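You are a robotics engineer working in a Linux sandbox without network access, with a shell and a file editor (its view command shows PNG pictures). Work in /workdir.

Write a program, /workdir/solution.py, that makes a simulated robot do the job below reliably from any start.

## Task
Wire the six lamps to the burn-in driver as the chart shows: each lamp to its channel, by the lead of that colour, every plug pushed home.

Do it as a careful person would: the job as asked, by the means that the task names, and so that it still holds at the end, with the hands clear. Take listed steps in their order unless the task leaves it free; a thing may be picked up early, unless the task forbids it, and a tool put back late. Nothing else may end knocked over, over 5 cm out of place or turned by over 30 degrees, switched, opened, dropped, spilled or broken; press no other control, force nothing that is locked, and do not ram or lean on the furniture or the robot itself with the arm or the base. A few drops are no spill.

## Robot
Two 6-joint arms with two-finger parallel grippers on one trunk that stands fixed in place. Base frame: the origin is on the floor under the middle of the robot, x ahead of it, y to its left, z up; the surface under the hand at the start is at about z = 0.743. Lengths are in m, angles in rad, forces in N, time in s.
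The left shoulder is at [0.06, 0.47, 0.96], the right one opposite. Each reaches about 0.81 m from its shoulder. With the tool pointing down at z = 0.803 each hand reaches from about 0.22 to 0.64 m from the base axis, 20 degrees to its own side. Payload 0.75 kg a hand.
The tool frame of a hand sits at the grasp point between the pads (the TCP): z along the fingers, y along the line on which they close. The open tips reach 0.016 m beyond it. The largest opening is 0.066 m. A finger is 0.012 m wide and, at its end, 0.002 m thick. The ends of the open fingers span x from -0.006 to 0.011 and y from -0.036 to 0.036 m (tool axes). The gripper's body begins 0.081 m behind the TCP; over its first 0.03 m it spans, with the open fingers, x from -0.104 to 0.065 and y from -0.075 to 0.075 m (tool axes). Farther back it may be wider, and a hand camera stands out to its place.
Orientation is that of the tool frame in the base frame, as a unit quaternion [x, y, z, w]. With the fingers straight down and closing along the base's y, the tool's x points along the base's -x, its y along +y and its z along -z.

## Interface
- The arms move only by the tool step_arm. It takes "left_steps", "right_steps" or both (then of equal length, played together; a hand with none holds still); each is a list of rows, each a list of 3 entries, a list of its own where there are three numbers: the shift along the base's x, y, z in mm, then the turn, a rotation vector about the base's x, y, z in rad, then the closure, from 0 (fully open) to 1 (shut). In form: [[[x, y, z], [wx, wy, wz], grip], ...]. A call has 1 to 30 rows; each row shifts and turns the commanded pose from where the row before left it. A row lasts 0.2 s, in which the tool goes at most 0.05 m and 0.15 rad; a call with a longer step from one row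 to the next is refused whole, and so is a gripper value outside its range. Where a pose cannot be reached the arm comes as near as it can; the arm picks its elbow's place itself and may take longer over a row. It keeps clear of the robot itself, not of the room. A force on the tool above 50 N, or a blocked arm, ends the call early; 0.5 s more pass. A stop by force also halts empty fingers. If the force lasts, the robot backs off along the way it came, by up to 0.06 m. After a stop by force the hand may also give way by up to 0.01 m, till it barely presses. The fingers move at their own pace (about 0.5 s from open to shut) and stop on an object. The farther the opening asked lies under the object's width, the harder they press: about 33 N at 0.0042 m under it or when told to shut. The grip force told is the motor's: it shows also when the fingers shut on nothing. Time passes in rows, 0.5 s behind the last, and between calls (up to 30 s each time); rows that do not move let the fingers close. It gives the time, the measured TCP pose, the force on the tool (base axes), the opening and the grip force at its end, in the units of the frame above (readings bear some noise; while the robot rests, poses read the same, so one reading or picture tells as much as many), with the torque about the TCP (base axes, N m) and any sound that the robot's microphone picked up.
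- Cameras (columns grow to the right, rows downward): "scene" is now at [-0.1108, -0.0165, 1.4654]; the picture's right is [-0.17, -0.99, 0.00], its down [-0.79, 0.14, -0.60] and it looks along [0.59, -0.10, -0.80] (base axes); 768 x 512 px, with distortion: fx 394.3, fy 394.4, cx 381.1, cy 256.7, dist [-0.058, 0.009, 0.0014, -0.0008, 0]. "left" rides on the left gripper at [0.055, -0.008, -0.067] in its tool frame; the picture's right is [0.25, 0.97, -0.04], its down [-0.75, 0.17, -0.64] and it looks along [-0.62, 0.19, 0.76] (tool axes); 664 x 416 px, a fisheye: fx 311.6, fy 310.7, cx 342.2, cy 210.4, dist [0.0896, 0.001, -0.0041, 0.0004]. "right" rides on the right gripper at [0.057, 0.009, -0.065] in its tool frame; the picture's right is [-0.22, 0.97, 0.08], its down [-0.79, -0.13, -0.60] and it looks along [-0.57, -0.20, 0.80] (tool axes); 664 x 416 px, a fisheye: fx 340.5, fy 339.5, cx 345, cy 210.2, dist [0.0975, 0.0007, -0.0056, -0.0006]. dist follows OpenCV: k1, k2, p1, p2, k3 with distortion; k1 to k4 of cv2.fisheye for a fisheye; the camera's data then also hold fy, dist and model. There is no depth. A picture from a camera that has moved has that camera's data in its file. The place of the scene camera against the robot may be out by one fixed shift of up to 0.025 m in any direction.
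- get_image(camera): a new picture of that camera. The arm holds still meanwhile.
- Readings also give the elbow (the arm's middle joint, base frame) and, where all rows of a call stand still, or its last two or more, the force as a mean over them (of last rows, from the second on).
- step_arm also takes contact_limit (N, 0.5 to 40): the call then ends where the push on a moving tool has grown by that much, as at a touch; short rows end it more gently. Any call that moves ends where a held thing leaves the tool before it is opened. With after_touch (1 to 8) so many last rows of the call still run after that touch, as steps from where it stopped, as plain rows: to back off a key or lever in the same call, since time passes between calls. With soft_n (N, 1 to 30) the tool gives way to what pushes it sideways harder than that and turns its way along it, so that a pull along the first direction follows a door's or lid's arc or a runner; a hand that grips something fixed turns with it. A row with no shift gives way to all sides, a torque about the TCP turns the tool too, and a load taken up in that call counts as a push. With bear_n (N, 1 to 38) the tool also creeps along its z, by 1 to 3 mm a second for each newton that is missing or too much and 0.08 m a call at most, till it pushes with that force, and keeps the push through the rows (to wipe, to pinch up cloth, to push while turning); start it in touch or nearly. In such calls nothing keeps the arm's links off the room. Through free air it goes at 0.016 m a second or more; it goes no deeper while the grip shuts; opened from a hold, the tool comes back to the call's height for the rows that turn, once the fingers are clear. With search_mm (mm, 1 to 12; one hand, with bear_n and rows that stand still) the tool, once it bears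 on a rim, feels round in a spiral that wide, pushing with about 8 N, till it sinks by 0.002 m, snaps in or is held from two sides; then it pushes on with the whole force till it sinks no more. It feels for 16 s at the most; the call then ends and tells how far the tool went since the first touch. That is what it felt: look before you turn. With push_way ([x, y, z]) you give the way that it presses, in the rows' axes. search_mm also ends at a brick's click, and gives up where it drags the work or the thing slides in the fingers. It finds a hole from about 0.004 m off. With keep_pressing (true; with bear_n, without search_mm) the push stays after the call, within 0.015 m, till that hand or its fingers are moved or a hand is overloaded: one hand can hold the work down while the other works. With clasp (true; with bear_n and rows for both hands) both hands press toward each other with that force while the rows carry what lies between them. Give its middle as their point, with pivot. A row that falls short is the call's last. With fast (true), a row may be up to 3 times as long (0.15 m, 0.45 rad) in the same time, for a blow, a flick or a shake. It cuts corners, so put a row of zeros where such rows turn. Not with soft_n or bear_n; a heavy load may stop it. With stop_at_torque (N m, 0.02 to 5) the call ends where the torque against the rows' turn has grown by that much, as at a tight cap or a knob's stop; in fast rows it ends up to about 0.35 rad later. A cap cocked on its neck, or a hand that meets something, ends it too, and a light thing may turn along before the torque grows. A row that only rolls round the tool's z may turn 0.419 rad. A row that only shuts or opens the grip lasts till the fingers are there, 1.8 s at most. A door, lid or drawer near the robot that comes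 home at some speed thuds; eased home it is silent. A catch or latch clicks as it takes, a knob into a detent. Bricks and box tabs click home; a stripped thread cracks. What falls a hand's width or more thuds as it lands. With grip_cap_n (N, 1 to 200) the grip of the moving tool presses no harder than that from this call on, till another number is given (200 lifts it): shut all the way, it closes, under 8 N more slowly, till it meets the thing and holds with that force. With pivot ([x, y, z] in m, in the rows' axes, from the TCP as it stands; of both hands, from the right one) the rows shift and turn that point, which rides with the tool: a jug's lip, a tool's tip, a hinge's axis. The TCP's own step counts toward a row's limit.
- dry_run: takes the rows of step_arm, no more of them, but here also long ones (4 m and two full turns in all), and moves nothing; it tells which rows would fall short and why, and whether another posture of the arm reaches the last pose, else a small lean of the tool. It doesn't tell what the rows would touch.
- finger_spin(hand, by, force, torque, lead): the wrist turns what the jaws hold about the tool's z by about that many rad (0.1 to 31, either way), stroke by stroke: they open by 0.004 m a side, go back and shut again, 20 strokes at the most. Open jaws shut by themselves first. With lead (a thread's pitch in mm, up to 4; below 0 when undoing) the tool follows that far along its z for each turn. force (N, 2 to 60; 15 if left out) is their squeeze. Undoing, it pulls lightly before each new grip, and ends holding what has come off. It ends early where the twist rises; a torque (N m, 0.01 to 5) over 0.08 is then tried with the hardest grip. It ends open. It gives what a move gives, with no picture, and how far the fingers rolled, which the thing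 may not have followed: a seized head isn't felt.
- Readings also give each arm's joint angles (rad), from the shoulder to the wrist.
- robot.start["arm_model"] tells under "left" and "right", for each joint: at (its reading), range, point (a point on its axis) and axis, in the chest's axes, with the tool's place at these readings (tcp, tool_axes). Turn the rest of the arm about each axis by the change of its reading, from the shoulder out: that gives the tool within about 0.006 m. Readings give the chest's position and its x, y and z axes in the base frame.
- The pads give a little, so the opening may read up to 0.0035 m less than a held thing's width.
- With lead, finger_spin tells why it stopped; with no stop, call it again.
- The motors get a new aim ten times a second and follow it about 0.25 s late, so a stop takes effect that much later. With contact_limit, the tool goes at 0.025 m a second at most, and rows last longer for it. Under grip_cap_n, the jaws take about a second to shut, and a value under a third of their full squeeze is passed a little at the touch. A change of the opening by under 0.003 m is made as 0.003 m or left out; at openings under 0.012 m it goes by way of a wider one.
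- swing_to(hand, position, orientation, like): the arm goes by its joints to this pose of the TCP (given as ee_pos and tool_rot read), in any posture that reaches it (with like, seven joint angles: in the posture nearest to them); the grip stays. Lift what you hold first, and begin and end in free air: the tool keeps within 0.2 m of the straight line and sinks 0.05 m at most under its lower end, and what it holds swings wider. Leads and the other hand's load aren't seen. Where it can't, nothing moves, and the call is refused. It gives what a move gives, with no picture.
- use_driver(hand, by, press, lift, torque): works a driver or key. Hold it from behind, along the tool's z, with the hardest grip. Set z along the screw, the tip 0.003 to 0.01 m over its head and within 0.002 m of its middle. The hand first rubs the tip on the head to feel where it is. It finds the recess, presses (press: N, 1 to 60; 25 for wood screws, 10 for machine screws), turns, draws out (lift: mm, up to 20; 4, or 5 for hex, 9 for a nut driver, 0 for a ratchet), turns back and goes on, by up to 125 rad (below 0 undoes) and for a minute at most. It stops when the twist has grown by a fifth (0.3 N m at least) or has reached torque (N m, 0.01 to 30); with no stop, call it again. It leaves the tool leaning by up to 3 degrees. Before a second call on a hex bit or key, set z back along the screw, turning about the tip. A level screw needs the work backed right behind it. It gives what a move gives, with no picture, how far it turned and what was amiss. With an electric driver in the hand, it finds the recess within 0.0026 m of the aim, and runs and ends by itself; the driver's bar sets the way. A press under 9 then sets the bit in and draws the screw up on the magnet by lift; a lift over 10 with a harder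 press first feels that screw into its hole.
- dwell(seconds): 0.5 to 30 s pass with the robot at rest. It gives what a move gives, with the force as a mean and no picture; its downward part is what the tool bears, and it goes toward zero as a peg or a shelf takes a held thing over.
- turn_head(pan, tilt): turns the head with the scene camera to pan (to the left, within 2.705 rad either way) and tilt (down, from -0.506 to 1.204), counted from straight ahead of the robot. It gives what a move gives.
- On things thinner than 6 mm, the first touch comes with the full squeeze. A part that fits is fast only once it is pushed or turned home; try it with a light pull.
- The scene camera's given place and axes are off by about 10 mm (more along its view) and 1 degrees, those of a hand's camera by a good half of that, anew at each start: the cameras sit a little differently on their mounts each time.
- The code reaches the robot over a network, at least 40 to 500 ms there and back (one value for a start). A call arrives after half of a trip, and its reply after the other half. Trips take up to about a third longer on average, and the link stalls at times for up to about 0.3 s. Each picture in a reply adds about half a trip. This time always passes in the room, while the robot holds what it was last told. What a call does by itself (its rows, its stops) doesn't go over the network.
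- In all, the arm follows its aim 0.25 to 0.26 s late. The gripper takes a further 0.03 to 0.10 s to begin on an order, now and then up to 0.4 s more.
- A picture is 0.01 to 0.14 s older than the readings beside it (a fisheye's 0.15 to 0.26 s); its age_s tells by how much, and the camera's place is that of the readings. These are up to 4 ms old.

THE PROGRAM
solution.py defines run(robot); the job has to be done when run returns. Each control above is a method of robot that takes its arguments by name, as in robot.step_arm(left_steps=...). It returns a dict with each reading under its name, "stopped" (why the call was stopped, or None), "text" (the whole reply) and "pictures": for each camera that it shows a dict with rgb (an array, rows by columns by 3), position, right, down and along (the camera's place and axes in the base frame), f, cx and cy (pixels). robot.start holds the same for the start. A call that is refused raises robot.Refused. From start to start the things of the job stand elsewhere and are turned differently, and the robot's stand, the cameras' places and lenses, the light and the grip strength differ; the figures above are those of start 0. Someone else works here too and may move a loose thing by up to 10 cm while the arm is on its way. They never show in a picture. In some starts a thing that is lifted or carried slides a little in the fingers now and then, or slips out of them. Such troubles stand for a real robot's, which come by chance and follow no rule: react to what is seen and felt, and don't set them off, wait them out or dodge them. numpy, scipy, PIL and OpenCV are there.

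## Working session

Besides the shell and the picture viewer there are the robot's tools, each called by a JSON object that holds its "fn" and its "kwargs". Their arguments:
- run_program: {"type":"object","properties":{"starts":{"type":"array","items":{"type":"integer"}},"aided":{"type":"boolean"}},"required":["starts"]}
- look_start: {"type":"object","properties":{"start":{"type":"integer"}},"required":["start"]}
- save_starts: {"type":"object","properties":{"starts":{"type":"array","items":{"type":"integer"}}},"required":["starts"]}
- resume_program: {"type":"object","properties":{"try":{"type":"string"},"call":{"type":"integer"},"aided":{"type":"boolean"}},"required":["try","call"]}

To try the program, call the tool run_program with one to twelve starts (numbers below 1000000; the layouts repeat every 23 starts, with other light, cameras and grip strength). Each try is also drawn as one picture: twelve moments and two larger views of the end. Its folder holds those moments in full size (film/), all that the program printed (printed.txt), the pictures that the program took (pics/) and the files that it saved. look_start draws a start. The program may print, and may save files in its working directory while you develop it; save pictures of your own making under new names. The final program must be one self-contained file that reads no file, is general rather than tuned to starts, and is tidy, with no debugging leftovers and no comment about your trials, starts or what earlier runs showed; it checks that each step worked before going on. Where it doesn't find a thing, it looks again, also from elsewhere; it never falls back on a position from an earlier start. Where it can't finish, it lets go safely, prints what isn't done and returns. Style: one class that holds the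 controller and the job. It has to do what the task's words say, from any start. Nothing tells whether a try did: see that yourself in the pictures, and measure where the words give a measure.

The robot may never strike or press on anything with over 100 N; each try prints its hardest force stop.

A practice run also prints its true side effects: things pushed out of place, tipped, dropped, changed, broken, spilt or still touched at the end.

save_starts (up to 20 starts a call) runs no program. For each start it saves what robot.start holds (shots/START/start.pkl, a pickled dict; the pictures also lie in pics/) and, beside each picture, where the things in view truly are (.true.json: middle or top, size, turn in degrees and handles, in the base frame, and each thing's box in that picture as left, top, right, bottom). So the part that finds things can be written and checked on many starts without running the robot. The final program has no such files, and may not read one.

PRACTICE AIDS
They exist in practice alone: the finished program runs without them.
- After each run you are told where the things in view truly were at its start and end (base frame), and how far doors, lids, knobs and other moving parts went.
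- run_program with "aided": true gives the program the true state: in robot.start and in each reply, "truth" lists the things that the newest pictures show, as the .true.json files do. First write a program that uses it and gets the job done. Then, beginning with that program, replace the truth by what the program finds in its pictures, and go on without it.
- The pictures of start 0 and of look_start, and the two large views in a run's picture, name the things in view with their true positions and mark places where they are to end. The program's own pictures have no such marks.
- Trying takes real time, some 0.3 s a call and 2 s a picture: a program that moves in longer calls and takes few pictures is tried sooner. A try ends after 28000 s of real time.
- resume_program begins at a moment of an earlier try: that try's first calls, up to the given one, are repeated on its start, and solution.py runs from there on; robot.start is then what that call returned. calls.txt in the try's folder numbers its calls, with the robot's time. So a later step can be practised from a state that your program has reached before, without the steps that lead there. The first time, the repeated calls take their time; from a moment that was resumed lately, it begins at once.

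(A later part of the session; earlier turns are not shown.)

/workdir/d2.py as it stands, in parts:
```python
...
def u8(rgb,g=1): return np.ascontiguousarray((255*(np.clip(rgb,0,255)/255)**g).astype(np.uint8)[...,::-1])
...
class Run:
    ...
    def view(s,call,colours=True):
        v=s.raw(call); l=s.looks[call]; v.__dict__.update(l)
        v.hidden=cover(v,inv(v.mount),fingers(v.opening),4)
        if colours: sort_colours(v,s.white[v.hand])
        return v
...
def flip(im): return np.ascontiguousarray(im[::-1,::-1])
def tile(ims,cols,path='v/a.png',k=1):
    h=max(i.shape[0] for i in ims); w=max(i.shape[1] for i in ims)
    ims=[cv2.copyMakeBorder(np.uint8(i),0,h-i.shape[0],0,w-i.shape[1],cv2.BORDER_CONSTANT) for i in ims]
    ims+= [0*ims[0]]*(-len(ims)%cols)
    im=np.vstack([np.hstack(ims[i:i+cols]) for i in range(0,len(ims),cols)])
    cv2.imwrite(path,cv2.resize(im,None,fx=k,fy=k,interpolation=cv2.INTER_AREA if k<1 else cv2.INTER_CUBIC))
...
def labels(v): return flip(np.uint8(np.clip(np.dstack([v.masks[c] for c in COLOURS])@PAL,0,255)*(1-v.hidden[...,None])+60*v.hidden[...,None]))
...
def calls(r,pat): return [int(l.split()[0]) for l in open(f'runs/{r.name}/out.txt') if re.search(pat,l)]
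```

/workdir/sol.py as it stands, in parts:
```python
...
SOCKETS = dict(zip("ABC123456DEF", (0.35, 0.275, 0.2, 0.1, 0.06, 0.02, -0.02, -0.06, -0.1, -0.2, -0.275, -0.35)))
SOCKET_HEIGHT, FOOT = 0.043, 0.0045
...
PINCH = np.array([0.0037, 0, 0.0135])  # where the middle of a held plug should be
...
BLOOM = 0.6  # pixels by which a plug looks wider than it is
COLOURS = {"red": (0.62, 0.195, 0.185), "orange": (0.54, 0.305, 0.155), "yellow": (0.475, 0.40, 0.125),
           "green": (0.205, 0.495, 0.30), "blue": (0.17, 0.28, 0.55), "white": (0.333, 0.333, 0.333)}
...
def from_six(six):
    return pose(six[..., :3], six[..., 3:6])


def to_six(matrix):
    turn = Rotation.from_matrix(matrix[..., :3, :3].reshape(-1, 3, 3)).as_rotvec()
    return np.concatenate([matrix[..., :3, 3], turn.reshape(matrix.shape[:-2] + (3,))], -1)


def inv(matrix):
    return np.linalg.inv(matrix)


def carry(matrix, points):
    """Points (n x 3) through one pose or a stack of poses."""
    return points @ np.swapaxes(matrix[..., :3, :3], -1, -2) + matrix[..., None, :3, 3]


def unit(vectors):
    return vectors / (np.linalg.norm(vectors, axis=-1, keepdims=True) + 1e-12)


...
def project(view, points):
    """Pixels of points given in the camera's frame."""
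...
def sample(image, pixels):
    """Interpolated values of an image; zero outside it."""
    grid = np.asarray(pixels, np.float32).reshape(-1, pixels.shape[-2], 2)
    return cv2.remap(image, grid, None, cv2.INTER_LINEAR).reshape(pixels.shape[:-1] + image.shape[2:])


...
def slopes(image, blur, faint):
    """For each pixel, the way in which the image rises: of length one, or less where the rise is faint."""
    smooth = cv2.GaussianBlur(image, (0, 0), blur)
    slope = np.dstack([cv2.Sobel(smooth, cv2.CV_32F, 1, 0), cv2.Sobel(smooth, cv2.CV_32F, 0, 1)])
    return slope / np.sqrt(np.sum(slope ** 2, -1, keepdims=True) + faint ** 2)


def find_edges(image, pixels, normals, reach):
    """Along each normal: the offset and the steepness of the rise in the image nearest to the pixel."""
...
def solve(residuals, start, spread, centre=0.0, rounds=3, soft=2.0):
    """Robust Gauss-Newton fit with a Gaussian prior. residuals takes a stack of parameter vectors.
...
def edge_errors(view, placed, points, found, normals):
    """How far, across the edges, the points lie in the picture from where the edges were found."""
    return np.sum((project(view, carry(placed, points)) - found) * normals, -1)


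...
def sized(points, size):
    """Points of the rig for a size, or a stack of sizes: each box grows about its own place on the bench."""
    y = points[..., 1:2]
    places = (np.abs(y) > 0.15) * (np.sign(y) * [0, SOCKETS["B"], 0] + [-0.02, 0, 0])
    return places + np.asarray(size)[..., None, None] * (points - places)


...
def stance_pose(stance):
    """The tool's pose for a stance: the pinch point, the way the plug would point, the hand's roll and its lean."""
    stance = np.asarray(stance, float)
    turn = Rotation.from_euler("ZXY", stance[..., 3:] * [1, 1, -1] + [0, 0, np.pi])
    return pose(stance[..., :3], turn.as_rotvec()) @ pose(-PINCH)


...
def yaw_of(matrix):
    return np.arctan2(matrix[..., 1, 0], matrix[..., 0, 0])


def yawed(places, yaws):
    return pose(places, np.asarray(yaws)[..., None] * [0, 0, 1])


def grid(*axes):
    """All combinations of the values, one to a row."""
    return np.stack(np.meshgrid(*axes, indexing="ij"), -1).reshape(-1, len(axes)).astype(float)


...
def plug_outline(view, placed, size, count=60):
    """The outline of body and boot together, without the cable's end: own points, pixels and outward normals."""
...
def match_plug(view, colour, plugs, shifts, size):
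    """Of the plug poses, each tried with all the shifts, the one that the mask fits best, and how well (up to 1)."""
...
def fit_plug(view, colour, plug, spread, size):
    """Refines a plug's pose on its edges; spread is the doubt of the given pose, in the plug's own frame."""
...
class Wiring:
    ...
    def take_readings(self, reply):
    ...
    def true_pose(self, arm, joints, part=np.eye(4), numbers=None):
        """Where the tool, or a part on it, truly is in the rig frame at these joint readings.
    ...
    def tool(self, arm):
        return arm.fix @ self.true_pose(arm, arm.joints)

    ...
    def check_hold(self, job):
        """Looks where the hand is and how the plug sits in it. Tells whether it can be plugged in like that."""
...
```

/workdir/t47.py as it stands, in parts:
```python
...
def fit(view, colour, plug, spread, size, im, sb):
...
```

```bash
cd /workdir && export OMP_NUM_THREADS=1 OPENBLAS_NUM_THREADS=1; awk '$1>=275 && $1<285 || $1>=78&&$1<88' runs/014_start46/out.txt | cut -c1-100; python3 - <<'E'
from d2 import *
r=Run('014_start46'); ims=[]
for c,hs in ((87,[(-2,1,430),(4,-.4,514)]),(283,[(-1.6,.66,400),(5.7,-2.9,435)]),(311,[(-2.8,.9,364)])):
    v=r.view(c); p=project(v,carry(inv(v.mount),PINCH[None]))[0]
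    im=cv2.resize(cv2.getRectSubPix(u8(v.rgb,.7),(140,140),tuple(map(float,p))),None,fx=3,fy=3,interpolation=cv2.INTER_CUBIC)
    for h,col in zip(hs,((255,0,255),(255,255,0))):
        for px in plug_outline(v,inv(v.mount)@inv(stance_pose(np.array([h[0],0,h[1],0,0,h[2]])/1000)),r.size)[1]: cv2.circle(im,tuple(np.int32((px-p)*3+209.5)),1,col,-1)
    ims.append(flip(im))
tile(ims,3)
E
```

```text
78 plugs r94(-85,72,-2.3) r93(-25,123,-1.7) o95(-283,-76,1.5) o87(-218,-156,1.6) y99(-251,160,-1.2) 
78 JOB right white E 0.0 -0.89 0.5 [ -69 -163    6 -592    0  430] False
81    refit 0.85 0.07 [-5.2 4.3 0.7 43.2 -38.8 -35.7]
81    blocked [0.0 0.1 0.1] 0.5
83    refit 0.62 0.12 [7.4 -1.3 -5.2 46.2 -28.0 4.0]
83    blocked [0.0 0.1 0.1] 0.5
85    shut 0.0117
87    held -0.12 0.36 [4.9 0.2 7.5 -0.6 0.1 972.3] 45 0.0117
275 plugs r98(-254,400,2.5) o87(-219,-152,1.6) o76(-285,-73,1.5) y92(-253,157,-1.3) g98(-110,-68,1.0
275 JOB right white E 0.0 -0.02 0.5 [-125 -119    6 -685    0  344] False
277    refit 0.89 0.19 [-3.1 3.3 -1.3 43.3 -52.8 9.0]
277    blocked [0.0 0.1 0.1] 0.5
279    refit 0.82 0.15 [8.7 -1.2 -4.0 67.7 -0.5 21.5]
279    blocked [0.0 0.1 0.1] 0.5
281    shut 0.0124
283    held 0.07 0.36 [5.9 0.0 -2.7 1.7 0.9 293.7] 74 0.0123
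```

View /workdir/v/a.png

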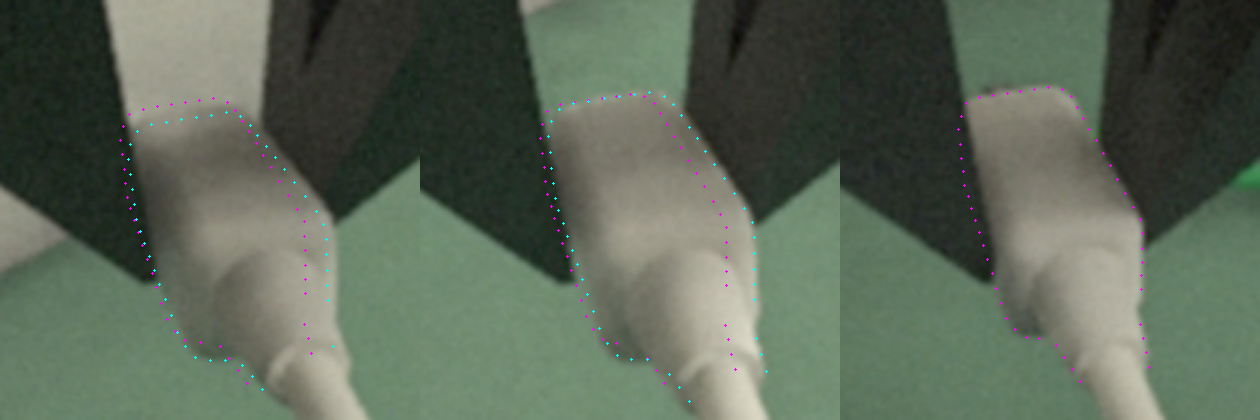

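```bash
cd /workdir && export OMP_NUM_THREADS=1 OPENBLAS_NUM_THREADS=1; cat > t48.py <<'E'
from t47 import *
def one(n):
    r=Run(n); out=[]
    for l in open(f'runs/{n}/out.txt'):
        t=l.split()
        if len(t)<3: continue
        if t[1]=='plugs': P=re.findall(r'(\w)\d+\((-?\d+),(-?\d+),(\S+)\)',l)
        if t[1]=='JOB':
            s=np.array(re.findall(r'\[([^\]]*)\]',l)[0].split(),float); col=t[3]; jb=int(t[0]); Q=[np.array(p[1:],float) for p in P if p[0]==col[0]]
            if Q: q=min(Q,key=lambda q:np.linalg.norm(q[:2]-s[:2])); h=yawed([q[0]/1000,q[1]/1000,.006],q[2])
        if t[1]=='refit':
            c=int(t[0]); v=r.view(c); res=[]
            sc,h=match_plug(v,col,yawed(h[:3,3]*[1,1,0]+[0,0,.006],yaw_of(h)+np.linspace(-.3,.3,5)),grid(range(-8,9),range(-8,9),[-3,0,3])*.0015,r.size)
            rgb=cv2.GaussianBlur(v.rgb/np.float32(r.white[v.hand]),(0,0),.6); b=np.median(rgb[(v.bench>0)&(v.hidden==0)],0); ch=rgb[...,0]-rgb[...,1]*b[0]/b[1] if col=='white' else v.lights[col]
            for im,sb in ((v.lights[col],1e-3),(v.lights[col],.5),(ch,1e-3),(ch,.5),(v.masks[col],.5),(ch/np.sqrt(rgb.sum(2)+10),.5)):
                p,bl=fit(v,col,h,[.003,.003,.003,.15,.08,.2],r.size,im,sb); res.append([p[2,3]*1000,bl,match_plug(v,col,[p],np.zeros((1,3)),r.size)[0]])
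            out.append((n[-2:],jb,col,c,np.array(res)))
    return out
if __name__=='__main__':
    R=sum(Pool(2).map(one,[d.split('/')[1] for d in sorted(glob.glob('runs/014_*'))]),[])
    np.set_printoptions(precision=2)
    for col in COLOURS:
        A=np.array([x[4] for x in R if x[2]==col]); A=A[A[:,:,2].max(1)>.8]
        print(col,len(A),'z med',np.median(A[:,:,0],0),'p10',np.percentile(A[:,:,0],10,axis=0),'score',A[:,:,2].mean(0),'bloom',A[:,:,1].mean(0))
    np.set_printoptions(precision=1)
    for x in R:
        if x[2]=='white' and abs(x[4][:,0]-6).max()>2.5: print(x[:4],x[4][:,0],x[4][:,2]*100)
E
python3 t48.py
```

```text
red 35 z med [4.9  5.24 4.9  5.24 5.12 4.81] p10 [2.5  1.99 2.5  1.99 2.13 1.74] score [0.98 0.98 0.98 0.98 0.98 0.98] bloom [-0.   -0.01 -0.   -0.01  0.18  0.07]
orange 24 z med [4.36 4.75 4.36 4.75 5.82 5.36] p10 [2.38 1.88 2.38 1.88 2.73 2.39] score [1. 1. 1. 1. 1. 1.] bloom [-0.   -0.02 -0.   -0.02  0.29  0.18]
yellow 26 z med [4.33 4.69 4.33 4.69 5.96 5.31] p10 [2.01 2.02 2.01 2.02 2.64 2.24] score [0.99 0.99 0.99 0.99 0.99 0.99] bloom [-0.   -0.01 -0.   -0.01  0.36  0.2 ]
green 24 z med [2.91 4.15 2.91 4.15 5.21 3.95] p10 [0.84 1.84 0.84 1.84 1.91 1.7 ] score [0.98 0.98 0.98 0.98 0.98 0.98] bloom [-0.   -0.31 -0.   -0.31  0.06 -0.31]
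blue 19 z med [3.68 3.74 3.68 3.74 5.21 3.72] p10 [0.2  0.93 0.2  0.93 0.82 0.65] score [0.99 0.99 0.99 0.99 0.99 0.99] bloom [-0.   -0.19 -0.   -0.19  0.02 -0.14]
white 56 z med [5.86 5.63 6.01 5.64 5.98 6.36] p10 [3.51 2.55 3.9  2.62 3.06 3.04] score [0.94 0.94 0.94 0.94 0.94 0.94] bloom [0.   0.08 0.   0.11 0.24 0.33]
('46', 78, 'white', 83) [3.5 2.5 3.4 2.3 2.3 2. ] [81.6 81.5 81.7 82.8 84.3 83.2]
('46', 275, 'white', 277) [4.2 2.6 4.3 2.6 2.9 3.1] [89.5 89.1 89.5 89.1 89.3 90.2]
('47', 151, 'white', 153) [5.4 3.  5.7 3.  3.8 4.1] [94.9 95.  94.9 95.  94.8 94.8]
('47', 221, 'white', 224) [4.8 2.9 5.2 3.  3.8 3.8] [98.8 98.8 98.8 98.8 98.8 98.9]
('48', 525, 'white', 527) [4.4 3.  4.5 3.1 3.4 3.7] [94.7 95.  94.7 95.  94.8 94.9]
('48', 525, 'white', 529) [7.7 8.1 7.8 8.2 8.5 8.6] [96.3 96.4 96.3 96.4 96.5 96.2]
('49', 52, 'white', 56) [6.7 7.5 6.8 7.6 8.3 8.6] [61.3 58.  60.9 58.  58.5 58.2]
('49', 115, 'white', 117) [7.6 8.3 8.1 8.3 9.2 9.7] [91.2 91.3 91.3 91.3 91.3 91.5]
('49', 443, 'white', 446) [3.5 2.6 3.9 2.7 2.1 3. ] [82.3 83.3 82.3 81.  84.  80.5]
('49', 443, 'white', 448) [3.3 2.5 3.  2.1 2.6 1.9] [76.2 77.1 75.6 75.5 79.7 78.9]
('49', 492, 'white', 494) [6.8 7.6 7.4 8.1 8.7 8.8] [89.6 89.8 90.2 90.5 91.8 91.2]
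('49', 534, 'white', 538) [3.2 2.2 3.6 2.5 3.  2.9] [97.  97.1 97.1 97.1 97.1 97. ]
('49', 534, 'white', 540) [3.4 2.3 3.9 2.7 3.2 3. ] [98.3 97.4 98.6 97.6 99.  98.9]
('51', 54, 'white', 56) [7.8 8.  8.1 8.1 9.2 9.1] [94.4 94.4 94.4 94.4 94.3 94.3]
('51', 54, 'white', 58) [7.2 7.9 7.4 8.  8.7 8.8] [100. 100. 100. 100. 100. 100.]
('53', 92, 'white', 94) [3.5 2.4 3.8 2.6 3.2 3.1] [96.9 96.8 96.9 96.7 96.8 96.9]
('54', 103, 'white', 107) [8.1 8.6 8.2 8.6 9.1 9.2] [93.9 93.8 93.8 93.7 93.8 93.7]
('54', 166, 'white', 168) [ 9.2  9.7  9.   9.6 10.2  9.4] [93.1 93.2 93.3 93.3 94.8 95.7]
('54', 183, 'white', 185) [8.5 9.3 8.7 9.3 9.8 9.8] [94.9 94.7 94.9 94.8 94.9 94.7]
('54', 183, 'white', 187) [8.  8.5 8.1 8.6 8.5 9. ] [98.1 98.7 98.3 98.7 99.2 98.8]
('55', 83, 'white', 85) [7.3 8.2 7.5 8.2 8.9 9. ] [93.3 92.7 93.3 92.7 91.3 92.3]
('56', 455, 'white', 457) [8.  8.6 8.1 8.6 9.2 9.5] [93.1 93.1 93.1 93.1 93.3 93. ]
('56', 455, 'white', 459) [7.9 8.3 8.  8.3 8.8 9.2] [96.5 96.6 96.5 96.6 96.9 96.8]
('57', 118, 'white', 120) [6.7 7.9 6.8 7.8 8.6 8.5] [98.9 99.1 98.8 99.1 99.3 99.2]
('57', 181, 'white', 184) [3.1 2.4 3.2 2.4 2.4 2.9] [92.8 93.1 93.7 93.7 94.1 93.6]
('57', 181, 'white', 186) [3.2 2.2 3.3 2.2 2.2 2.8] [88.7 88.4 88.7 88.6 89.3 88.1]
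```

```bash
cd /workdir && export OMP_NUM_THREADS=1 OPENBLAS_NUM_THREADS=1; cat > t49.py <<'E'
from d2 import *
ims=[]
for n,c,col,q in (('46',83,'white',(-69,-163,-.592)),('46',279,'white',(-125,-119,-.685)),('49',448,'white',(-189,-63,-1.35)),('57',186,'white',(-172,-317,-.425))):
    r=Run('014_start'+n); v=r.view(c); h=yawed([q[0]/1000,q[1]/1000,.006],q[2])
    sc,h=match_plug(v,col,yawed(h[:3,3],yaw_of(h)+np.linspace(-.3,.3,5)),grid(range(-8,9),range(-8,9),[-3,0,3])*.0015,r.size)
    f=fit_plug(v,col,h,[.003,.003,.003,.15,.08,.2],r.size); print(sc,f.score,to_six(f.pose)*1000)
    p=project(v,carry(inv(v.camera),f.place[None]))[0]
    two=[cv2.resize(cv2.getRectSubPix(i,(120,120),tuple(map(float,p))),None,fx=3,fy=3,interpolation=cv2.INTER_CUBIC) for i in (u8(v.rgb,.8),flip(labels(v)))]
    for px in plug_outline(v,inv(v.camera)@f.pose,r.size)[1]:
        for im in two: cv2.circle(im,tuple(np.int32((px-p)*3+179.5)),1,(255,0,255),-1)
    ims.append(flip(np.vstack(two[::-1])))
tile(ims,4)
E
python3 t49.py
```

```text
0.908505 0.8172028 [ -66.6 -160.7    3.3  107.   -62.6 -617.5]
0.95452285 0.90076023 [-121.8 -117.4    5.    -6.8   -1.2 -677.5]
0.783043 0.80063844 [ -190.4   -62.1     3.6   154.7   -12.5 -1249.9]
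0.9244348 0.88502824 [-167.5 -314.1    3.4   18.   -18.4 -428.7]
```

View /workdir/v/a.png

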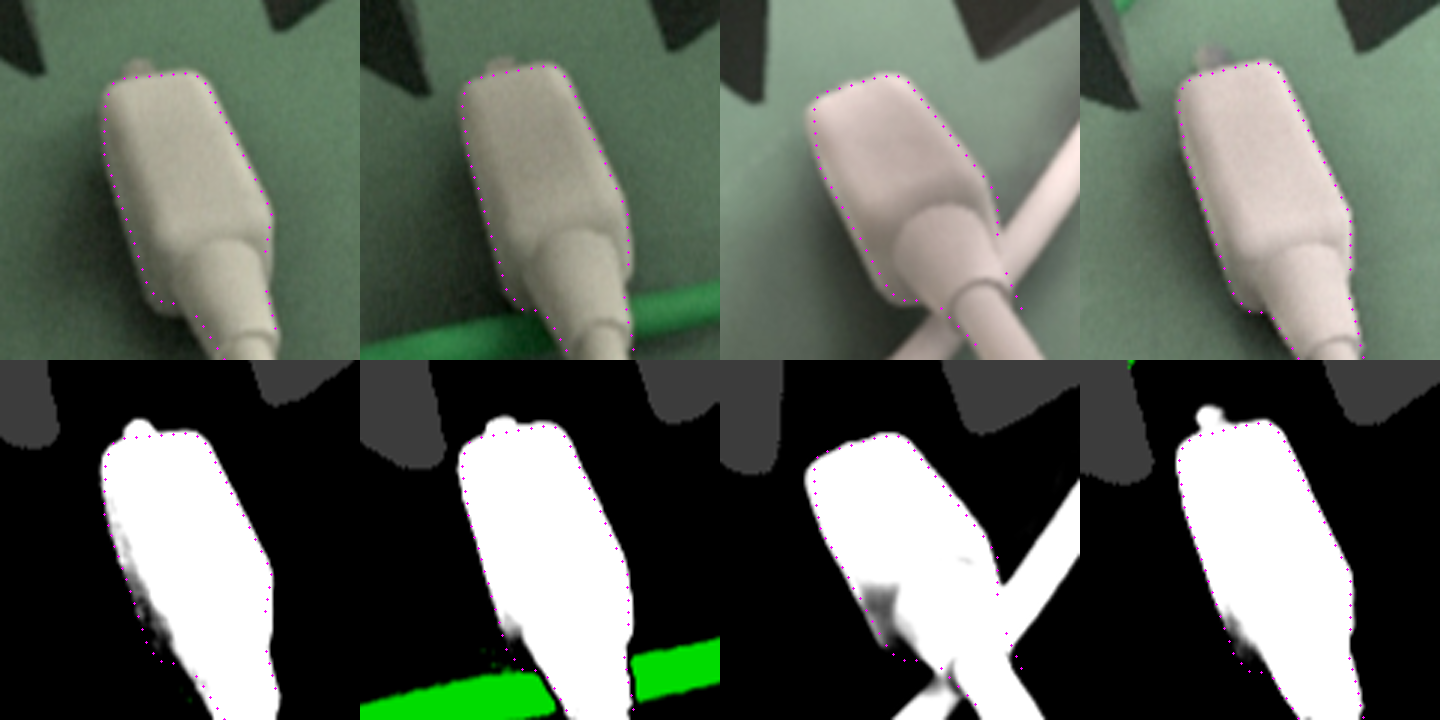

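```bash
cd /workdir && export OMP_NUM_THREADS=1 OPENBLAS_NUM_THREADS=1; cat > t50.py <<'E'
from d2 import *
from multiprocessing import Pool
def fit(view, colour, plug, spread, size, sb, deep):
    x, darkness, placed = np.zeros(7), -view.lights[colour], inv(view.camera) @ plug
    per_mm = view.focal[0] / np.linalg.norm(placed[:3, 3]) / 1000
    for reach in np.maximum(np.array([2.5, 1.8, 1.2, 0.8, 0.6]) * per_mm, 1.5):
        points, pixels, normals = plug_outline(view, placed @ from_six(x), size)
        offsets, steepness = find_edges(darkness, pixels, normals, reach)
        found = pixels + (offsets[:, None] - BLOOM) * normals
        keep = (sample(1 - view.hidden, found) > 0.9) & (sample(view.masks[colour], found - max(1,deep*per_mm)*normals) > 0.3)
        keep &= steepness > 0.3 * np.percentile(steepness, 80)
        if keep.sum() < 10: break
        x = solve(lambda xs:(edge_errors(view, placed @ from_six(xs), points[keep], found[keep], normals[keep])+xs[:,6:]) * 2 / reach, x, spread+[sb], soft=0.6, rounds=2)[0]
    return plug@from_six(x)
def one(n):
    r=Run(n); out=[]; j=r.job(calls(r,'JOB')[0]); j.note=lambda *a:0
    for l in open(f'runs/{n}/out.txt'):
        t=l.split()
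        if len(t)<3: continue
        if t[1]=='JOB': s=np.array(re.findall(r'\[([^\]]*)\]',l)[0].split(),float)/1000; col=t[3]; arm=j.arms[t[2]=='right']; first=True
        if t[1]=='refit': rc=int(t[0])
        if t[1]=='shut': sc=int(t[0])
        if t[1]=='held' and first:
            first=False; c=int(t[0]); old=np.array(re.findall(r'\[([^\]]*)\]',l)[0].split(),float)/1000
            job=SimpleNamespace(arm=arm,plug=SimpleNamespace(colour=col),socket='A',along=0,held=inv(stance_pose(old if float(t[2])>.8 else [-0.002,0,0.001,0,0,s[5]])))
            j.look=lambda arm:r.view(c,False); arm.opening=r.looks[c]['opening']; j.check_hold(job); j.check_hold(job)
            v=r.view(rc); j.numbers=v.numbers; arm.fix=v.camera@inv(j.true_pose(arm,v.joints,arm.mount)); j.take_readings(r.L[sc][2]); true=j.tool(arm)@job.held; res=[]
            for sl,sb,deep in ((0,1e-3,0),(0,.5,0),(0,.5,1.8),(5,1e-3,1.8),(5,.5,1.8),(15,.5,1.8),(15,1,2.5)):
                v.slopes=slopes(v.grey,1.2,sl) if sl else None
                _,h=match_plug(v,col,yawed([s[0],s[1],.006],s[3]+np.linspace(-.3,.3,5)),grid(range(-8,9),range(-8,9),[-3,0,3,8,14])*.0015,r.size)
                p=fit(v,col,h,[.003,.003,.003,.15,.08,.2],r.size,sb,deep); res.append([(p-true)[:3,3]@unit((p-v.camera)[:3,3])*1000,match_plug(v,col,[p],np.zeros((1,3)),r.size)[0]])
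            out.append((n[-2:],rc,col,np.array(res)))
    return out
if __name__=='__main__':
    R=sum(Pool(2).map(one,[d.split('/')[1] for d in sorted(glob.glob('runs/014_*'))]),[])
    np.set_printoptions(precision=2)
    for col in COLOURS:
        A=np.array([x[3] for x in R if x[2]==col])
        print(col,len(A),'mean',A[:,:,0].mean(0),'rms',np.sqrt((A[:,:,0]**2).mean(0)),'min score',A[:,:,1].min(0))
    np.set_printoptions(precision=1)
    for x in R:
        if abs(x[3][:,0]).max()>3: print(x[:3],x[3][:,0],x[3][:,1]*100)
E
python3 t50.py
```

```text
red 13 mean [-0.2  -0.36 -0.36 -0.31 -0.44 -0.63 -0.91] rms [1.24 1.69 1.69 1.2  1.7  1.63 2.01] min score [0.94 0.94 0.94 0.98 0.98 0.98 0.98]
orange 9 mean [0.02 0.16 0.16 0.11 0.38 0.16 0.29] rms [0.91 1.28 1.28 0.93 1.33 1.28 1.54] min score [0.97 0.97 0.97 0.97 0.97 0.97 0.99]
yellow 11 mean [0.56 0.25 0.25 0.56 0.25 0.25 0.03] rms [1.02 1.2  1.2  1.02 1.2  1.2  1.55] min score [1. 1. 1. 1. 1. 1. 1.]
green 10 mean [ 1.24  0.61  0.61  1.26  0.61  0.34 -0.38] rms [1.68 1.66 1.66 1.69 1.66 1.6  2.05] min score [0.67 0.67 0.67 0.79 0.79 0.75 0.74]
blue 9 mean [ 0.36  0.1   0.11  0.36  0.11  0.11 -0.09] rms [1.23 1.33 1.34 1.23 1.34 1.34 1.61] min score [0.98 0.98 0.98 0.99 0.99 0.99 0.99]
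white 21 mean [-0.45  0.1   0.07 -0.12  0.78  0.79  1.45] rms [2.17 2.64 2.56 2.36 3.07 3.07 3.81] min score [0.82 0.82 0.81 0.91 0.93 0.92 0.92]
('46', 83, 'white') [3.5 5.6 5.1 2.5 5.1 5.1 6.4] [81.7 82.2 81.4 99.5 99.4 97.3 96.5]
('46', 279, 'white') [0.9 4.2 3.9 0.8 3.9 3.9 5.4] [90.1 88.2 87.6 99.6 99.4 98.5 97.7]
('48', 325, 'red') [-2.9 -3.8 -3.8 -2.9 -3.8 -3.8 -4.6] [100. 100. 100. 100. 100. 100. 100.]
('48', 489, 'white') [ 1.9  2.9  2.9  5.7  8.5  8.5 10.6] [83.8 84.3 84.3 90.6 93.1 92.4 91.7]
('48', 613, 'white') [2.7 5.5 5.5 2.7 5.5 5.5 8.4] [ 95.8  95.9  95.9 100.  100.   99.9  99.9]
('49', 496, 'white') [-4.5 -4.2 -4.2 -4.6 -4.5 -4.5 -4. ] [89.5 89.5 89.5 99.2 99.2 98.8 98.9]
('53', 185, 'blue') [3.1 3.1 3.1 3.1 3.1 3.1 3. ] [100. 100. 100. 100. 100. 100. 100.]
('54', 187, 'white') [-3.8 -2.9 -2.9 -3.6 -2.3 -2.3 -1.5] [98.4 97.6 97.6 99.9 99.9 99.8 99.8]
('57', 186, 'white') [-5.2 -4.2 -4.  -5.2 -4.  -4.  -3.3] [88.5 87.9 88.2 99.6 99.6 99.2 99.3]
```

```bash
cd /workdir && export OMP_NUM_THREADS=1 OPENBLAS_NUM_THREADS=1; python3 lg.py -f '014_start*' | grep -E "^==|i[A-F1-6]:(0\.[5-9]|1\.0)[0-9]*\[-[2-9]" | cut -c1-420 | grep -B1 -v "^==" ; awk '$1>=130 && $1<175' runs/014_start53/out.txt | grep -E "held|refit|inspect" | cut -c1-30 | tr '\n' ';'; awk '$1>=693 && $1<760' runs/014_start48/out.txt | grep -E "held|refit|inspect" | cut -c1-30 | tr '\n' ';'
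```

```text
== 014_start48
719 l green 1 a0.0 c0.01 t0.5 (-255,-88,754) s12.2 pin[0.7,-1.1,-1.1]r-0.0/0.458 3.0/19 5.5/23 7.1/30 8.3/29 8.7/35 9.4/47 9.4/44 741:STOP 9.0/3 i1:0.99[-3.6,-0.2] FAILED
760 l green 1 a0.0 c0.9 t0.5 (-20,102,17) s12.2 pin[5.9,-1.6,-0.5]r0.0/0.458 5.9/13 6.0/20 6.0/22 6.2/30 6.5/32 7.7/40 7.8/44 7.9/40 775:STOP 7.4/4 i1:1.0[-3.1,-0.2] FAILED
794 l green 1 a0.0 c3.2 t0.8 (-20,102,14) s12.2 pin[6.1,-1.7,-0.5]r-0.0/0.459 6.1/20 6.3/18 6.4/15 6.5/21 6.6/22 6.8/24 9.0/30* seat9.0/37 i1:0.97[-3.4,-0.2] FAILED
861 l green 1 a0.0 c5.43 t1.03 (-20,102,12) MISS000 s12.2 pin[4.5,-2.4,-0.3]r-0.25/0.401 4.7/18 4.8/14 5.0/16 5.5/25 6.3/29 6.6/31 8.2/35 8.4/46 10.2/51 i1:0.96[-3.3,-0.1] FAILED
929 l green 1 a0.0 c7.61 t1.36 (-20,102,22) MISS000 s13.2 pin[6.4,-0.4,0.0]r-0.0/0.458 6.5/20 6.3/15 6.4/18 6.7/23 7.3/25 8.0/32 8.5/42 9.4/40 944:STOP 11.7/3 i1:0.97[-3.2,-0.2] FAILED
995 l green 1 a0.0 c9.83 t1.59 (-20,102,2) MISS000 s12.2 pin[5.3,-1.0,-0.3]r-0.25/0.401 5.5/14 5.7/18 5.9/25 6.0/28 6.1/36 7.7/28 8.0/44 9.9/39 13.2/50 i1:0.97[-3.4,-0.0] FAILED
1063 l green 1 a0.0 c12.02 t1.92 (-20,102,17) MISS000 s13.7 i1:0.98[-3.8,-0.1] FAILED
--
== 014_start53
130 r white 6 a0.0 c0.11 t0.5 (-127,-142,1009) s10.9 pin[-0.3,0.6,-1.1]r0.0/0.522 0.3/27 0.7/30 3.3/22 5.7/35 6.5/39 151:STOP 6.2/9 AGAIN[6.2,-0.1,-0.2] pin[0.1,1.1,-0.1]r0.0/0.521 0.8/29 2.6/18 4.1/17 6.0/39 6.7/39 7.2/35 164:STOP 7.1/10* i6:1.0[-3.5,-0.1] FAILED
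181 l blue B a0.0 c0.42 t0.5 (-210,222,-1652) MISS1 s10.9 pin[-0.4,-1.3,-0.6]r-0.0/0.465 0.4/21 1.7/28 2.0/30 3.6/23 7.4/29* seat8.2/28 iB:1.0[-0.7,-0.1] i6:1.0[-3.5,-0.0]
224 r green D a0.0 c0.49 t0.5 (-195,-82,1944) MISS1 s10.9 pin[0.3,0.1,-0.9]r0.0/0.438 3.2/17 4.8/21 6.0/22 7.7/31 8.3/32 11.7/37* seat11.8/42 i6:1.0[-3.6,-0.0]
268 l yellow C a0.0 c0.13 t0.5 (-110,137,-713) MISS1 s0.0 i6:1.0[-3.7,-0.0] FAILED
292 l yellow N a0.034 c-0.0 t0.5 (-112,165,-1007)>(-185,84) MISS1 s1.9 i6:1.0[-3.6,-0.0]
320 r orange F a0.0 c0.55 t0.5 (-225,-155,2379) MISS2 s10.9 pin[0.8,0.0,-0.3]r0.0/0.363 2.5/15 3.8/21 5.4/26 9.6/22* seat10.3/35 i6:1.0[-3.7,-0.0]
363 l yellow C a0.0 c0.85 t0.5 (-168,63,-856) MISS2 s11.2 pin[-0.4,-1.0,-1.1]r-0.0/0.495 0.8/18 1.5/29 3.5/35 7.7/34* seat7.9/42 iC:1.0[-1.0,-0.2] i6:1.0[-3.6,-0.1]
404 l red 2 a0.0 c0.87 t0.53 (-164,143,-2152) MISS1 s10.9 pin[-0.3,-1.2,-0.2]r-0.4/0.518 1.3/21 2.5/30 4.2/32 5.4/35 9.2/27* seat9.3/48 427:STOP i2:0.89[0.5,-0.0] i6:1.0[-3.7,-0.0]
448 r white 6 a0.0 c0.9 t0.5 (-19,-93,32) s10.9 pin[4.7,-0.2,-0.3]r0.0/0.519 4.9/23 5.0/19 5.1/27 5.4/26 6.4/23 6.4/35 6.5/37 6.5/39 6.6/43 i6:1.0[-4.5,-0.1] FAILED
482 r green N a0.29 c1.17 t0.5 (-54,-216,410)>(-101,-323) i6:1.0[-2.8,-2.5] FAILED
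502 r green N a0.314 c2.24 t0.52 (-73,-231,472)>(-125,-155) 511:STOP s0.0 i6:1.0[-4.5,-0.0] FAILED
528 r green N a0.306 c1.69 t0.55 (-66,-202,-72)>(-137,-167) s0.0 i6:1.0[-4.6,-0.1] FAILED
--
== 014_start56
291 l yellow C a0.0 c0.77 t0.5 (-159,86,-1090) s11.2 pin[-0.0,-0.2,0.3]r-0.0/0.421 0.9/17 1.4/13 1.6/26 3.7/26 6.0/38 8.0/44 12.9/42 20.2/36 315:STOP 19.9/8 iC:1.0[-3.4,-0.2] FAILED
493 l green D a0.0 c1.47 t0.5 (-287,70,1800) MISS1 refit0.67/0.13 s11.2 pin[0.3,1.3,-0.6]r-0.5/0.539 1.8/20 2.6/26 3.7/33 5.8/32 7.0/40 7.4/49 516:STOP 7.4/18 iD:0.89[-3.7,-0.1] FAILED
133    refit 1.0 0.17 [2.4 1.8;135    refit 1.0 0.17 [-0.2 -0;139    held 1.0 1.0 [-1.7 0.0 ;141    held 0.84 0.85 [-1.2 0.;143    held 0.85 0.86 [-1.0 0.;153    held 0.85 0.86 [-1.0 0.;155    held 0.85 0.86 [-1.0 0.;168 inspect 6 1.0 [-3.5 -0.8 -;695    refit 1.0 0.23 [3.7 -2.;697    refit 1.0 0.19 [-0.4 0.;721    refit 1.0 0.22 [2.1 0.8;723    refit 1.0 0.16 [0.2 0.0;727    held 0.93 0.96 [-0.3 -0;729    held 1.0 1.0 [-0.4 -0.4;731    held 1.0 1.0 [-0.2 -0.3;745 inspect 1 0.99 [-3.6 -0.8 ;
```

```bash
cd /workdir && export OMP_NUM_THREADS=1 OPENBLAS_NUM_THREADS=1; python3 - <<'E'
from d2 import *
ims=[]
for n,cs in (('53',(135,139,141,143)),('48',(723,727,729,731))):
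    r=Run('014_start'+n)
    for c in cs:
        v=r.view(c,False); p=project(v,carry(inv(v.mount),PINCH[None]))[0]
        im=flip(cv2.getRectSubPix(u8(v.rgb,.75),(340,300),tuple(map(float,p)))); cv2.putText(im,f'{n}:{c}',(5,20),0,.6,(255,0,255),2); ims.append(im)
tile(ims,4)
E
```

```text
(no output)
```

View /workdir/v/a.png

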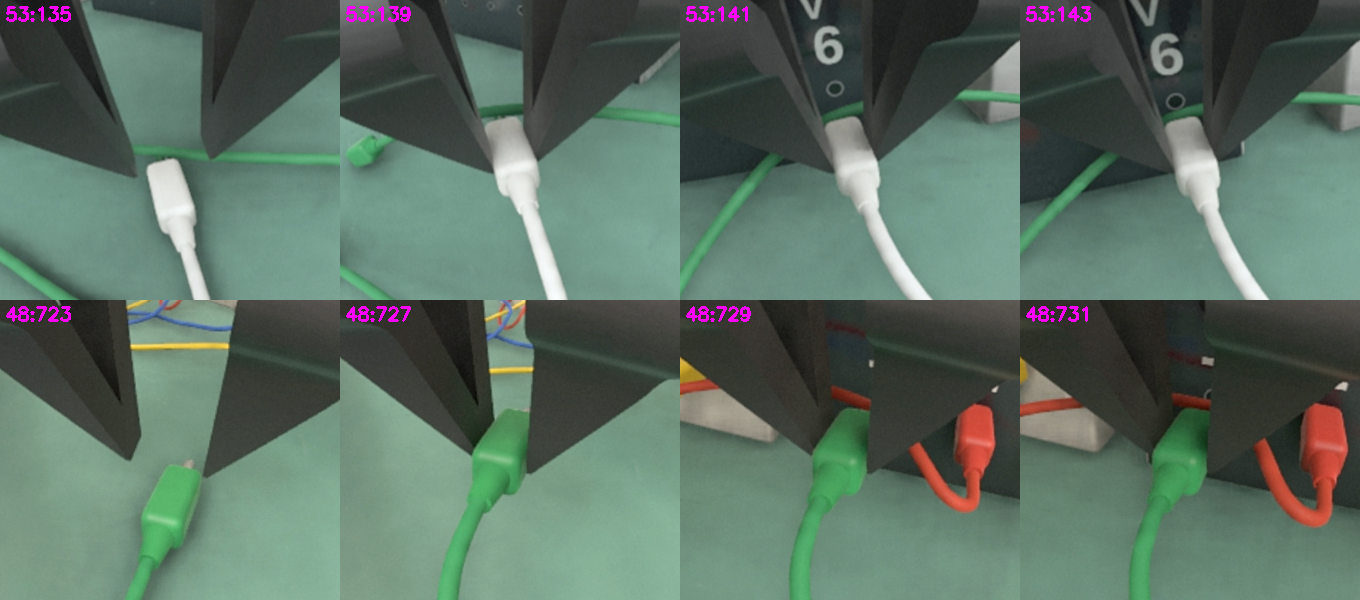

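```bash
cd /workdir && python3 lg.py '014_start*' '013_*' | grep -E "^==|pin\[" | sed -E 's/ a0\.0 c[^ ]+ t[^ ]+ \([^)]*\)//; s/(MISS|refit|held|blk)[^ ]* //g; s/pin\[[^]]*\]r[^\/]*\///g; s/ i[A-F1-6]:[0-9.]+\[([^,]*),[^]]*\]/ i\1/; s/ i[A-F1-6]:.*//; s/^[0-9]+ (.) [a-z]+ /\1/' | cut -c1-130
```

```text
== 014_start46
rD s11.7 0.461 2.6/23 4.3/20 5.8/31 9.0/33* seat10.1/39 i-0.1
lA s11.7 0.418 1.1/20 2.9/26 3.9/27 6.9/33 8.7/33* seat8.7/41 i-0.4
lC s11.7 0.483 1.3/11 1.7/22 3.1/24 4.6/25 7.2/34 9.6/32* seat9.8/42 i-0.2
rE s11.7 0.421 0.7/12 1.9/24 2.9/26 3.9/28 6.1/33 8.6/40* seat8.7/42 i-0.4
== 014_start47
lA s12.4 0.372 2.5/16 4.7/24 6.8/29 9.2/33 10.6/41* seat10.8/48 i-0.2
rE s12.2 0.493 0.4/24 2.4/16 4.7/20 8.1/29* seat8.7/38 i-0.3
r6 s12.2 0.524 1.1/9 3.2/26 5.2/16 7.4/32 9.3/44* i-0.1
l1 s12.4 0.502 3.3/22 4.4/26 5.6/28 7.5/23 9.5/40 11.4/38* seat11.6/49 i0.6
rF s12.2 0.451 1.9/13 2.8/22 5.5/13 8.7/30* seat10.0/33 i-0.3
lB s12.2 0.426 1.5/11 2.9/25 4.1/30 5.1/32 6.8/33 9.4/30* seat9.5/45 i-0.1
l2 s12.2 0.517 1.7/24 4.3/30 6.3/30 9.3/32* seat9.4/45 i0.2
lC s12.4 0.451 1.7/21 3.4/26 6.1/28 8.5/36* seat8.6/40 i-0.7
l5 s12.4 0.523 1.8/15 2.2/25 4.3/27 7.1/36 9.7/35* 491:STOP seat9.6/3 i0.7
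l4 s12.2 0.519 2.2/28 3.6/31 6.8/33* seat8.3/36 i-0.3
rD s12.4 0.502 3.4/21 5.7/20 8.7/28 11.9/32* seat12.1/38 i-0.2
l3 s12.2 0.514 2.3/19 5.7/7 8.8/14 10.2/42* seat10.3/46 i0.3
== 014_start48
rE s12.5 0.543 0.3/10 0.2/33 0.4/39 0.4/23 0.5/50 AGAIN[0.3,-0.6,1.3] 0.541 0.4/27 0.6/17 0.7/40 0.8/33 1.2/19 AGAIN[0.7,-0.4,-0.8
lA s12.2 0.352 0.7/11 1.8/22 2.3/17 4.3/19 6.7/30 9.3/33* seat9.3/34 i-0.6
lC s12.2 AGAIN[-0.0,2.0,-0.2] 0.401 1.9/12 4.1/19 5.9/24 9.3/21* seat10.3/35 i-0.4
rF s12.2 0.489 0.8/24 1.3/23 3.2/21 4.2/28 7.1/33 9.5/42* seat9.8/45 i-0.4
l2 s12.2 0.481 0.7/22 3.8/11 6.7/14 9.5/32* seat9.6/44 i0.1
rD s12.2 0.516 2.5/22 4.1/21 7.5/7 11.2/33* seat11.3/42 i-2.2blind
lB s12.2 0.364 1.7/12 4.1/12 5.7/20 8.0/27 10.4/32* seat10.6/40 i-0.3
l3 s12.2 0.512 2.7/11 5.4/26 8.7/26* seat9.7/32 i0.1
l6 s12.2 0.533 1.8/25 3.8/30 5.6/38 8.6/14* seat9.7/40 i0.3
l5 s12.2 0.517 1.9/19 2.8/25 4.4/22 7.8/28 10.3/29* seat10.5/35 i-0.1
rE s12.2 0.521 1.2/24 2.5/28 5.2/9 7.5/22 9.4/29* seat10.0/48 i-0.3
l4 s12.2 0.517 1.1/12 2.4/23 4.2/33 5.3/20 8.1/34* seat9.2/38 i-0.2
l1 s12.2 0.458 3.0/19 5.5/23 7.1/30 8.3/29 8.7/35 9.4/47 9.4/44 741:STOP 9.0/3 i-3.6 FAILED
l1 s12.2 0.458 5.9/13 6.0/20 6.0/22 6.2/30 6.5/32 7.7/40 7.8/44 7.9/40 775:STOP 7.4/4 i-3.1 FAILED
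l1 s12.2 0.459 6.1/20 6.3/18 6.4/15 6.5/21 6.6/22 6.8/24 9.0/30* seat9.0/37 i-3.4 FAILED
l1 s12.2 0.401 4.7/18 4.8/14 5.0/16 5.5/25 6.3/29 6.6/31 8.2/35 8.4/46 10.2/51 i-3.3 FAILED
l1 s13.2 0.458 6.5/20 6.3/15 6.4/18 6.7/23 7.3/25 8.0/32 8.5/42 9.4/40 944:STOP 11.7/3 i-3.2 FAILED
l1 s12.2 0.401 5.5/14 5.7/18 5.9/25 6.0/28 6.1/36 7.7/28 8.0/44 9.9/39 13.2/50 i-3.4 FAILED
== 014_start49
lA s11.5 0.439 1.3/20 3.1/23 4.6/31 7.3/35 9.5/41* seat9.7/49 i-0.6
lC s11.5 0.493 0.5/22 0.8/15 3.1/30 4.7/37 5.7/35 8.1/34* seat9.0/44 i-0.8
rF s11.5 0.403 1.3/15 1.8/25 4.0/24 5.5/33 7.4/31 9.7/35* seat10.0/45 i-0.6
l2 s11.3 0.523 2.5/28 2.9/19 5.3/28 6.2/40 10.2/34* 241:STOP seat10.1/4 i0.8
lB s11.5 0.458 2.1/21 4.0/27 5.2/33 6.5/32 9.2/35* seat10.1/45 i-0.3
r4 s11.5 0.524 0.6/13 0.7/24 1.9/24 3.3/27 4.7/32 8.2/30* seat9.0/46 i-0.0
l3 s11.5 0.518 3.2/11 5.2/32 5.9/35 7.6/39 10.8/38* 361:STOP seat10.6/5 i0.8
r5 s11.5 0.517 1.0/26 1.7/30 1.8/30 1.8/30 4.6/34 7.6/39* seat8.8/44 i-0.5
rE s12.1 0.43 1.3/24 2.3/24 2.7/29 4.9/29 5.7/33 6.8/32 7.0/36 10.0/39* seat10.3/39 i-0.4
r6 s11.5 0.517 2.1/22 4.2/31 5.4/35 7.4/38 10.0/34* 559:STOP seat9.9/6 i0.1
rD s11.3 0.473 -0.7/32 -0.6/33 -0.6/31 -0.5/39 -0.4/48 AGAIN[-0.9,0.7,-0.1] 0.473 0.2/22 0.9/30 0.9/33 1.1/36 4.5/32 8.5/33* 656:S
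l1 s11.5 AGAIN[0.8,-1.4,-2.3] 0.513 3.0/11 3.2/33 3.6/41 3.7/36 759:STOP 3.4/4 AGAIN[3.4,2.0,0.0] 0.513 3.0/23 3.6/39 3.8/41 769:S
== 014_start50
== 014_start51
== 014_start52
== 014_start53
lA s11.0 0.427 0.9/21 2.0/25 3.2/23 4.4/27 8.2/25* seat8.4/42 i-0.5
rE s11.7 0.401 1.0/12 2.2/25 4.2/29 8.4/26* seat8.7/38 i-0.6
r6 s10.9 0.522 0.3/27 0.7/30 3.3/22 5.7/35 6.5/39 151:STOP 6.2/9 AGAIN[6.2,-0.1,-0.2] 0.521 0.8/29 2.6/18 4.1/17 6.0/39 6.7/39 7.2
lB s10.9 0.465 0.4/21 1.7/28 2.0/30 3.6/23 7.4/29* seat8.2/28 i-0.7
rD s10.9 0.438 3.2/17 4.8/21 6.0/22 7.7/31 8.3/32 11.7/37* seat11.8/42 i-3.6
rF s10.9 0.363 2.5/15 3.8/21 5.4/26 9.6/22* seat10.3/35 i-3.7
lC s11.2 0.495 0.8/18 1.5/29 3.5/35 7.7/34* seat7.9/42 i-1.0
l2 s10.9 0.518 1.3/21 2.5/30 4.2/32 5.4/35 9.2/27* seat9.3/48 427:STOP i0.5
r6 s10.9 0.519 4.9/23 5.0/19 5.1/27 5.4/26 6.4/23 6.4/35 6.5/37 6.5/39 6.6/43 i-4.5 FAILED
== 014_start54
l2 s10.9 0.45 0.3/19 0.8/26 3.1/21 3.9/30 6.6/26 8.5/42* seat8.6/36 i-0.0
l6 s10.9 0.519
== 014_start55
== 014_start56
lA s11.2 0.422 0.7/13 1.7/22 2.7/22 4.0/26 6.7/34 9.0/37* seat9.5/41 i-0.5
l2 s11.2 0.469 2.1/15 3.8/20 5.1/33 8.8/25* seat9.3/37 i0.0
rE s11.2 0.521 1.6/24 3.6/28 4.9/24 8.3/28* seat9.6/41 i-0.7
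rF s11.2 0.469 2.0/19 3.4/22 5.1/26 5.9/21 9.8/17* seat10.0/38 i-0.3
l1 s11.2 0.455 3.3/19 4.6/28 6.1/33 10.1/22* seat10.5/41 i0.0
lC s11.2 0.421 0.9/17 1.4/13 1.6/26 3.7/26 6.0/38 8.0/44 12.9/42 20.2/36 315:STOP 19.9/8 i-3.4 FAILED
lC s11.3 0.427 5.7/17 6.0/12 6.1/18 6.2/23 6.9/31 7.6/32 8.4/42 9.6/38* seat9.8/33 i-0.6
l5 s11.2 0.517 1.3/14 2.0/15 3.2/28 4.7/22 7.1/30 9.3/43* seat9.2/42 i0.1
l6 s11.2 0.518 0.7/26 2.9/11 4.4/23 7.4/29* seat8.7/40 i-0.0
lD s11.2 0.539 1.8/20 2.6/26 3.7/33 5.8/32 7.0/40 7.4/49 516:STOP 7.4/18 i-3.7 FAILED
rD s11.2 0.578 7.7/19 7.6/34 7.7/21 10.8/13* seat11.0/28 i-0.7
l4 s12.1 0.509 -1.1/18 -0.0/29 2.2/32 6.8/29* seat11.2/37 i0.2
l3 s11.2 0.488 1.6/19 2.6/23 4.5/31 8.4/30* seat8.7/41 i-0.1
lB s11.2 0.418 1.5/18 1.8/14 3.5/25 5.3/25 7.7/34 9.3/43* seat9.5/37 i-0.4
== 014_start57
lC s12.4 0.434 1.0/17 1.6/20 3.1/17 5.1/20 8.2/23* seat9.3/32 i-0.9
rE s12.0 0.442 4.3/20 5.6/26 8.2/13 8.8/34 9.0/34 10.5/41 12.5/46* i-0.4
lA s12.0 0.364 0.2/13 0.7/16 1.9/22 2.5/25 3.2/29 5.2/27 8.0/37*
== 013_start0Traceback (most recent call last):
  File "/workdir/lg.py", line 17, in <module>
    if float(t[2])<0.7 or float(t[3])<0: cur.append(f'refit{t[2]}/{t[3]}')
                          ~~~~~^^^^^^
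ValueError: could not convert string to float: '[8.3'
```

```bash
cd /workdir && export OMP_NUM_THREADS=1 OPENBLAS_NUM_THREADS=1; awk '$1>=734 && $1<795' runs/014_start49/out.txt | grep -v -E "push|blocked|plugs"| cut -c1-90; python3 - <<'E'
from d2 import *
ims=[]
r=Run('014_start49')
for c in [k for k in calls(r,' held') if k>734]:
        v=r.view(c,False); p=project(v,carry(inv(v.mount),PINCH[None]))[0]; im=u8(v.rgb,.75)
        for s in '12': cv2.circle(im,tuple(np.int32(np.round(project(v,carry(inv(v.camera),sized(np.array([[0,SOCKETS[s],SOCKET_HEIGHT]]),r.size)))[0]))),2,(255,0,255),-1)
        im=flip(cv2.getRectSubPix(im,(340,300),tuple(map(float,p)))); cv2.putText(im,f'{c}',(5,20),0,.6,(255,0,255),2); ims.append(im)
tile(ims[-8:],4)
E
```

```text
734 JOB left green 1 0.0 0.19 0.5 [-223   19    6 1275    0  390] False
736    refit 1.0 0.17 [-3.5 1.5 -0.5 -6.1 -58.4 14.8]
738    refit 1.0 0.2 [-0.1 0.4 0.3 -20.0 -25.3 -3.2]
740    shut 0.0115
742    held 0.72 0.74 [-2.9 -0.3 1.4 2.8 0.7 376.7] None 0.0115
744    held 1.0 1.0 [-2.9 0.0 1.4 8.0 -1.3 377.3] 126 0.0113
746    held 1.0 1.0 [-2.9 -0.0 1.4 7.7 -1.4 377.8] 136 0.0113
748    AGAIN [0.8 -1.4 -2.3]
750    held 1.0 1.0 [-2.9 -0.0 1.3 5.4 -1.1 378.4] 121 0.0113
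752    held 1.0 1.0 [-2.8 0.0 1.3 7.6 -1.5 378.7] 156 0.0113
754    pin [-1.0 -0.7 -0.3] roll -0.3 stretch 0.513
759    CALL stopped in row 4 (left hand): the force on the tool passed its limit at 50 N (
759    AGAIN [3.4 2.0 0.0]
761    held 1.0 1.0 [-2.9 -0.0 1.3 2.9 -0.9 378.9] 101 0.0113
763    held 1.0 1.0 [-2.8 -0.0 1.3 2.3 -1.2 378.8] 155 0.0113
765    pin [-0.8 0.1 0.3] roll -0.3 stretch 0.513
769    CALL stopped in row 5 (left hand): the force on the tool passed its limit at 50 N (
769    AGAIN [3.0 1.4 1.2]
771    held 1.0 1.0 [-2.9 0.0 1.3 3.2 -1.3 378.3] 109 0.0113
773    held 1.0 1.0 [-2.8 -0.0 1.2 1.4 -1.0 377.6] 148 0.0113
775    pin [0.1 -0.3 0.0] roll -0.3 stretch 0.514
783    CALL stopped in row 6 (left hand): the force on the tool passed its limit at 50 N (
787 inspect 1 0.92 [-0.5 0.0 -0.1 -143.1 17.4 -2.7] True
789 inspect 4 1.0 [-0.3 -0.2 -0.1 462.6 9.1 12.2] True
791 inspect 3 0.75 [-0.6 0.3 0.0 115.8 5.9 8.7] True
793 inspect 2 0.9 [-0.3 -0.3 -0.0 -2.5 9.2 41.4] True
```

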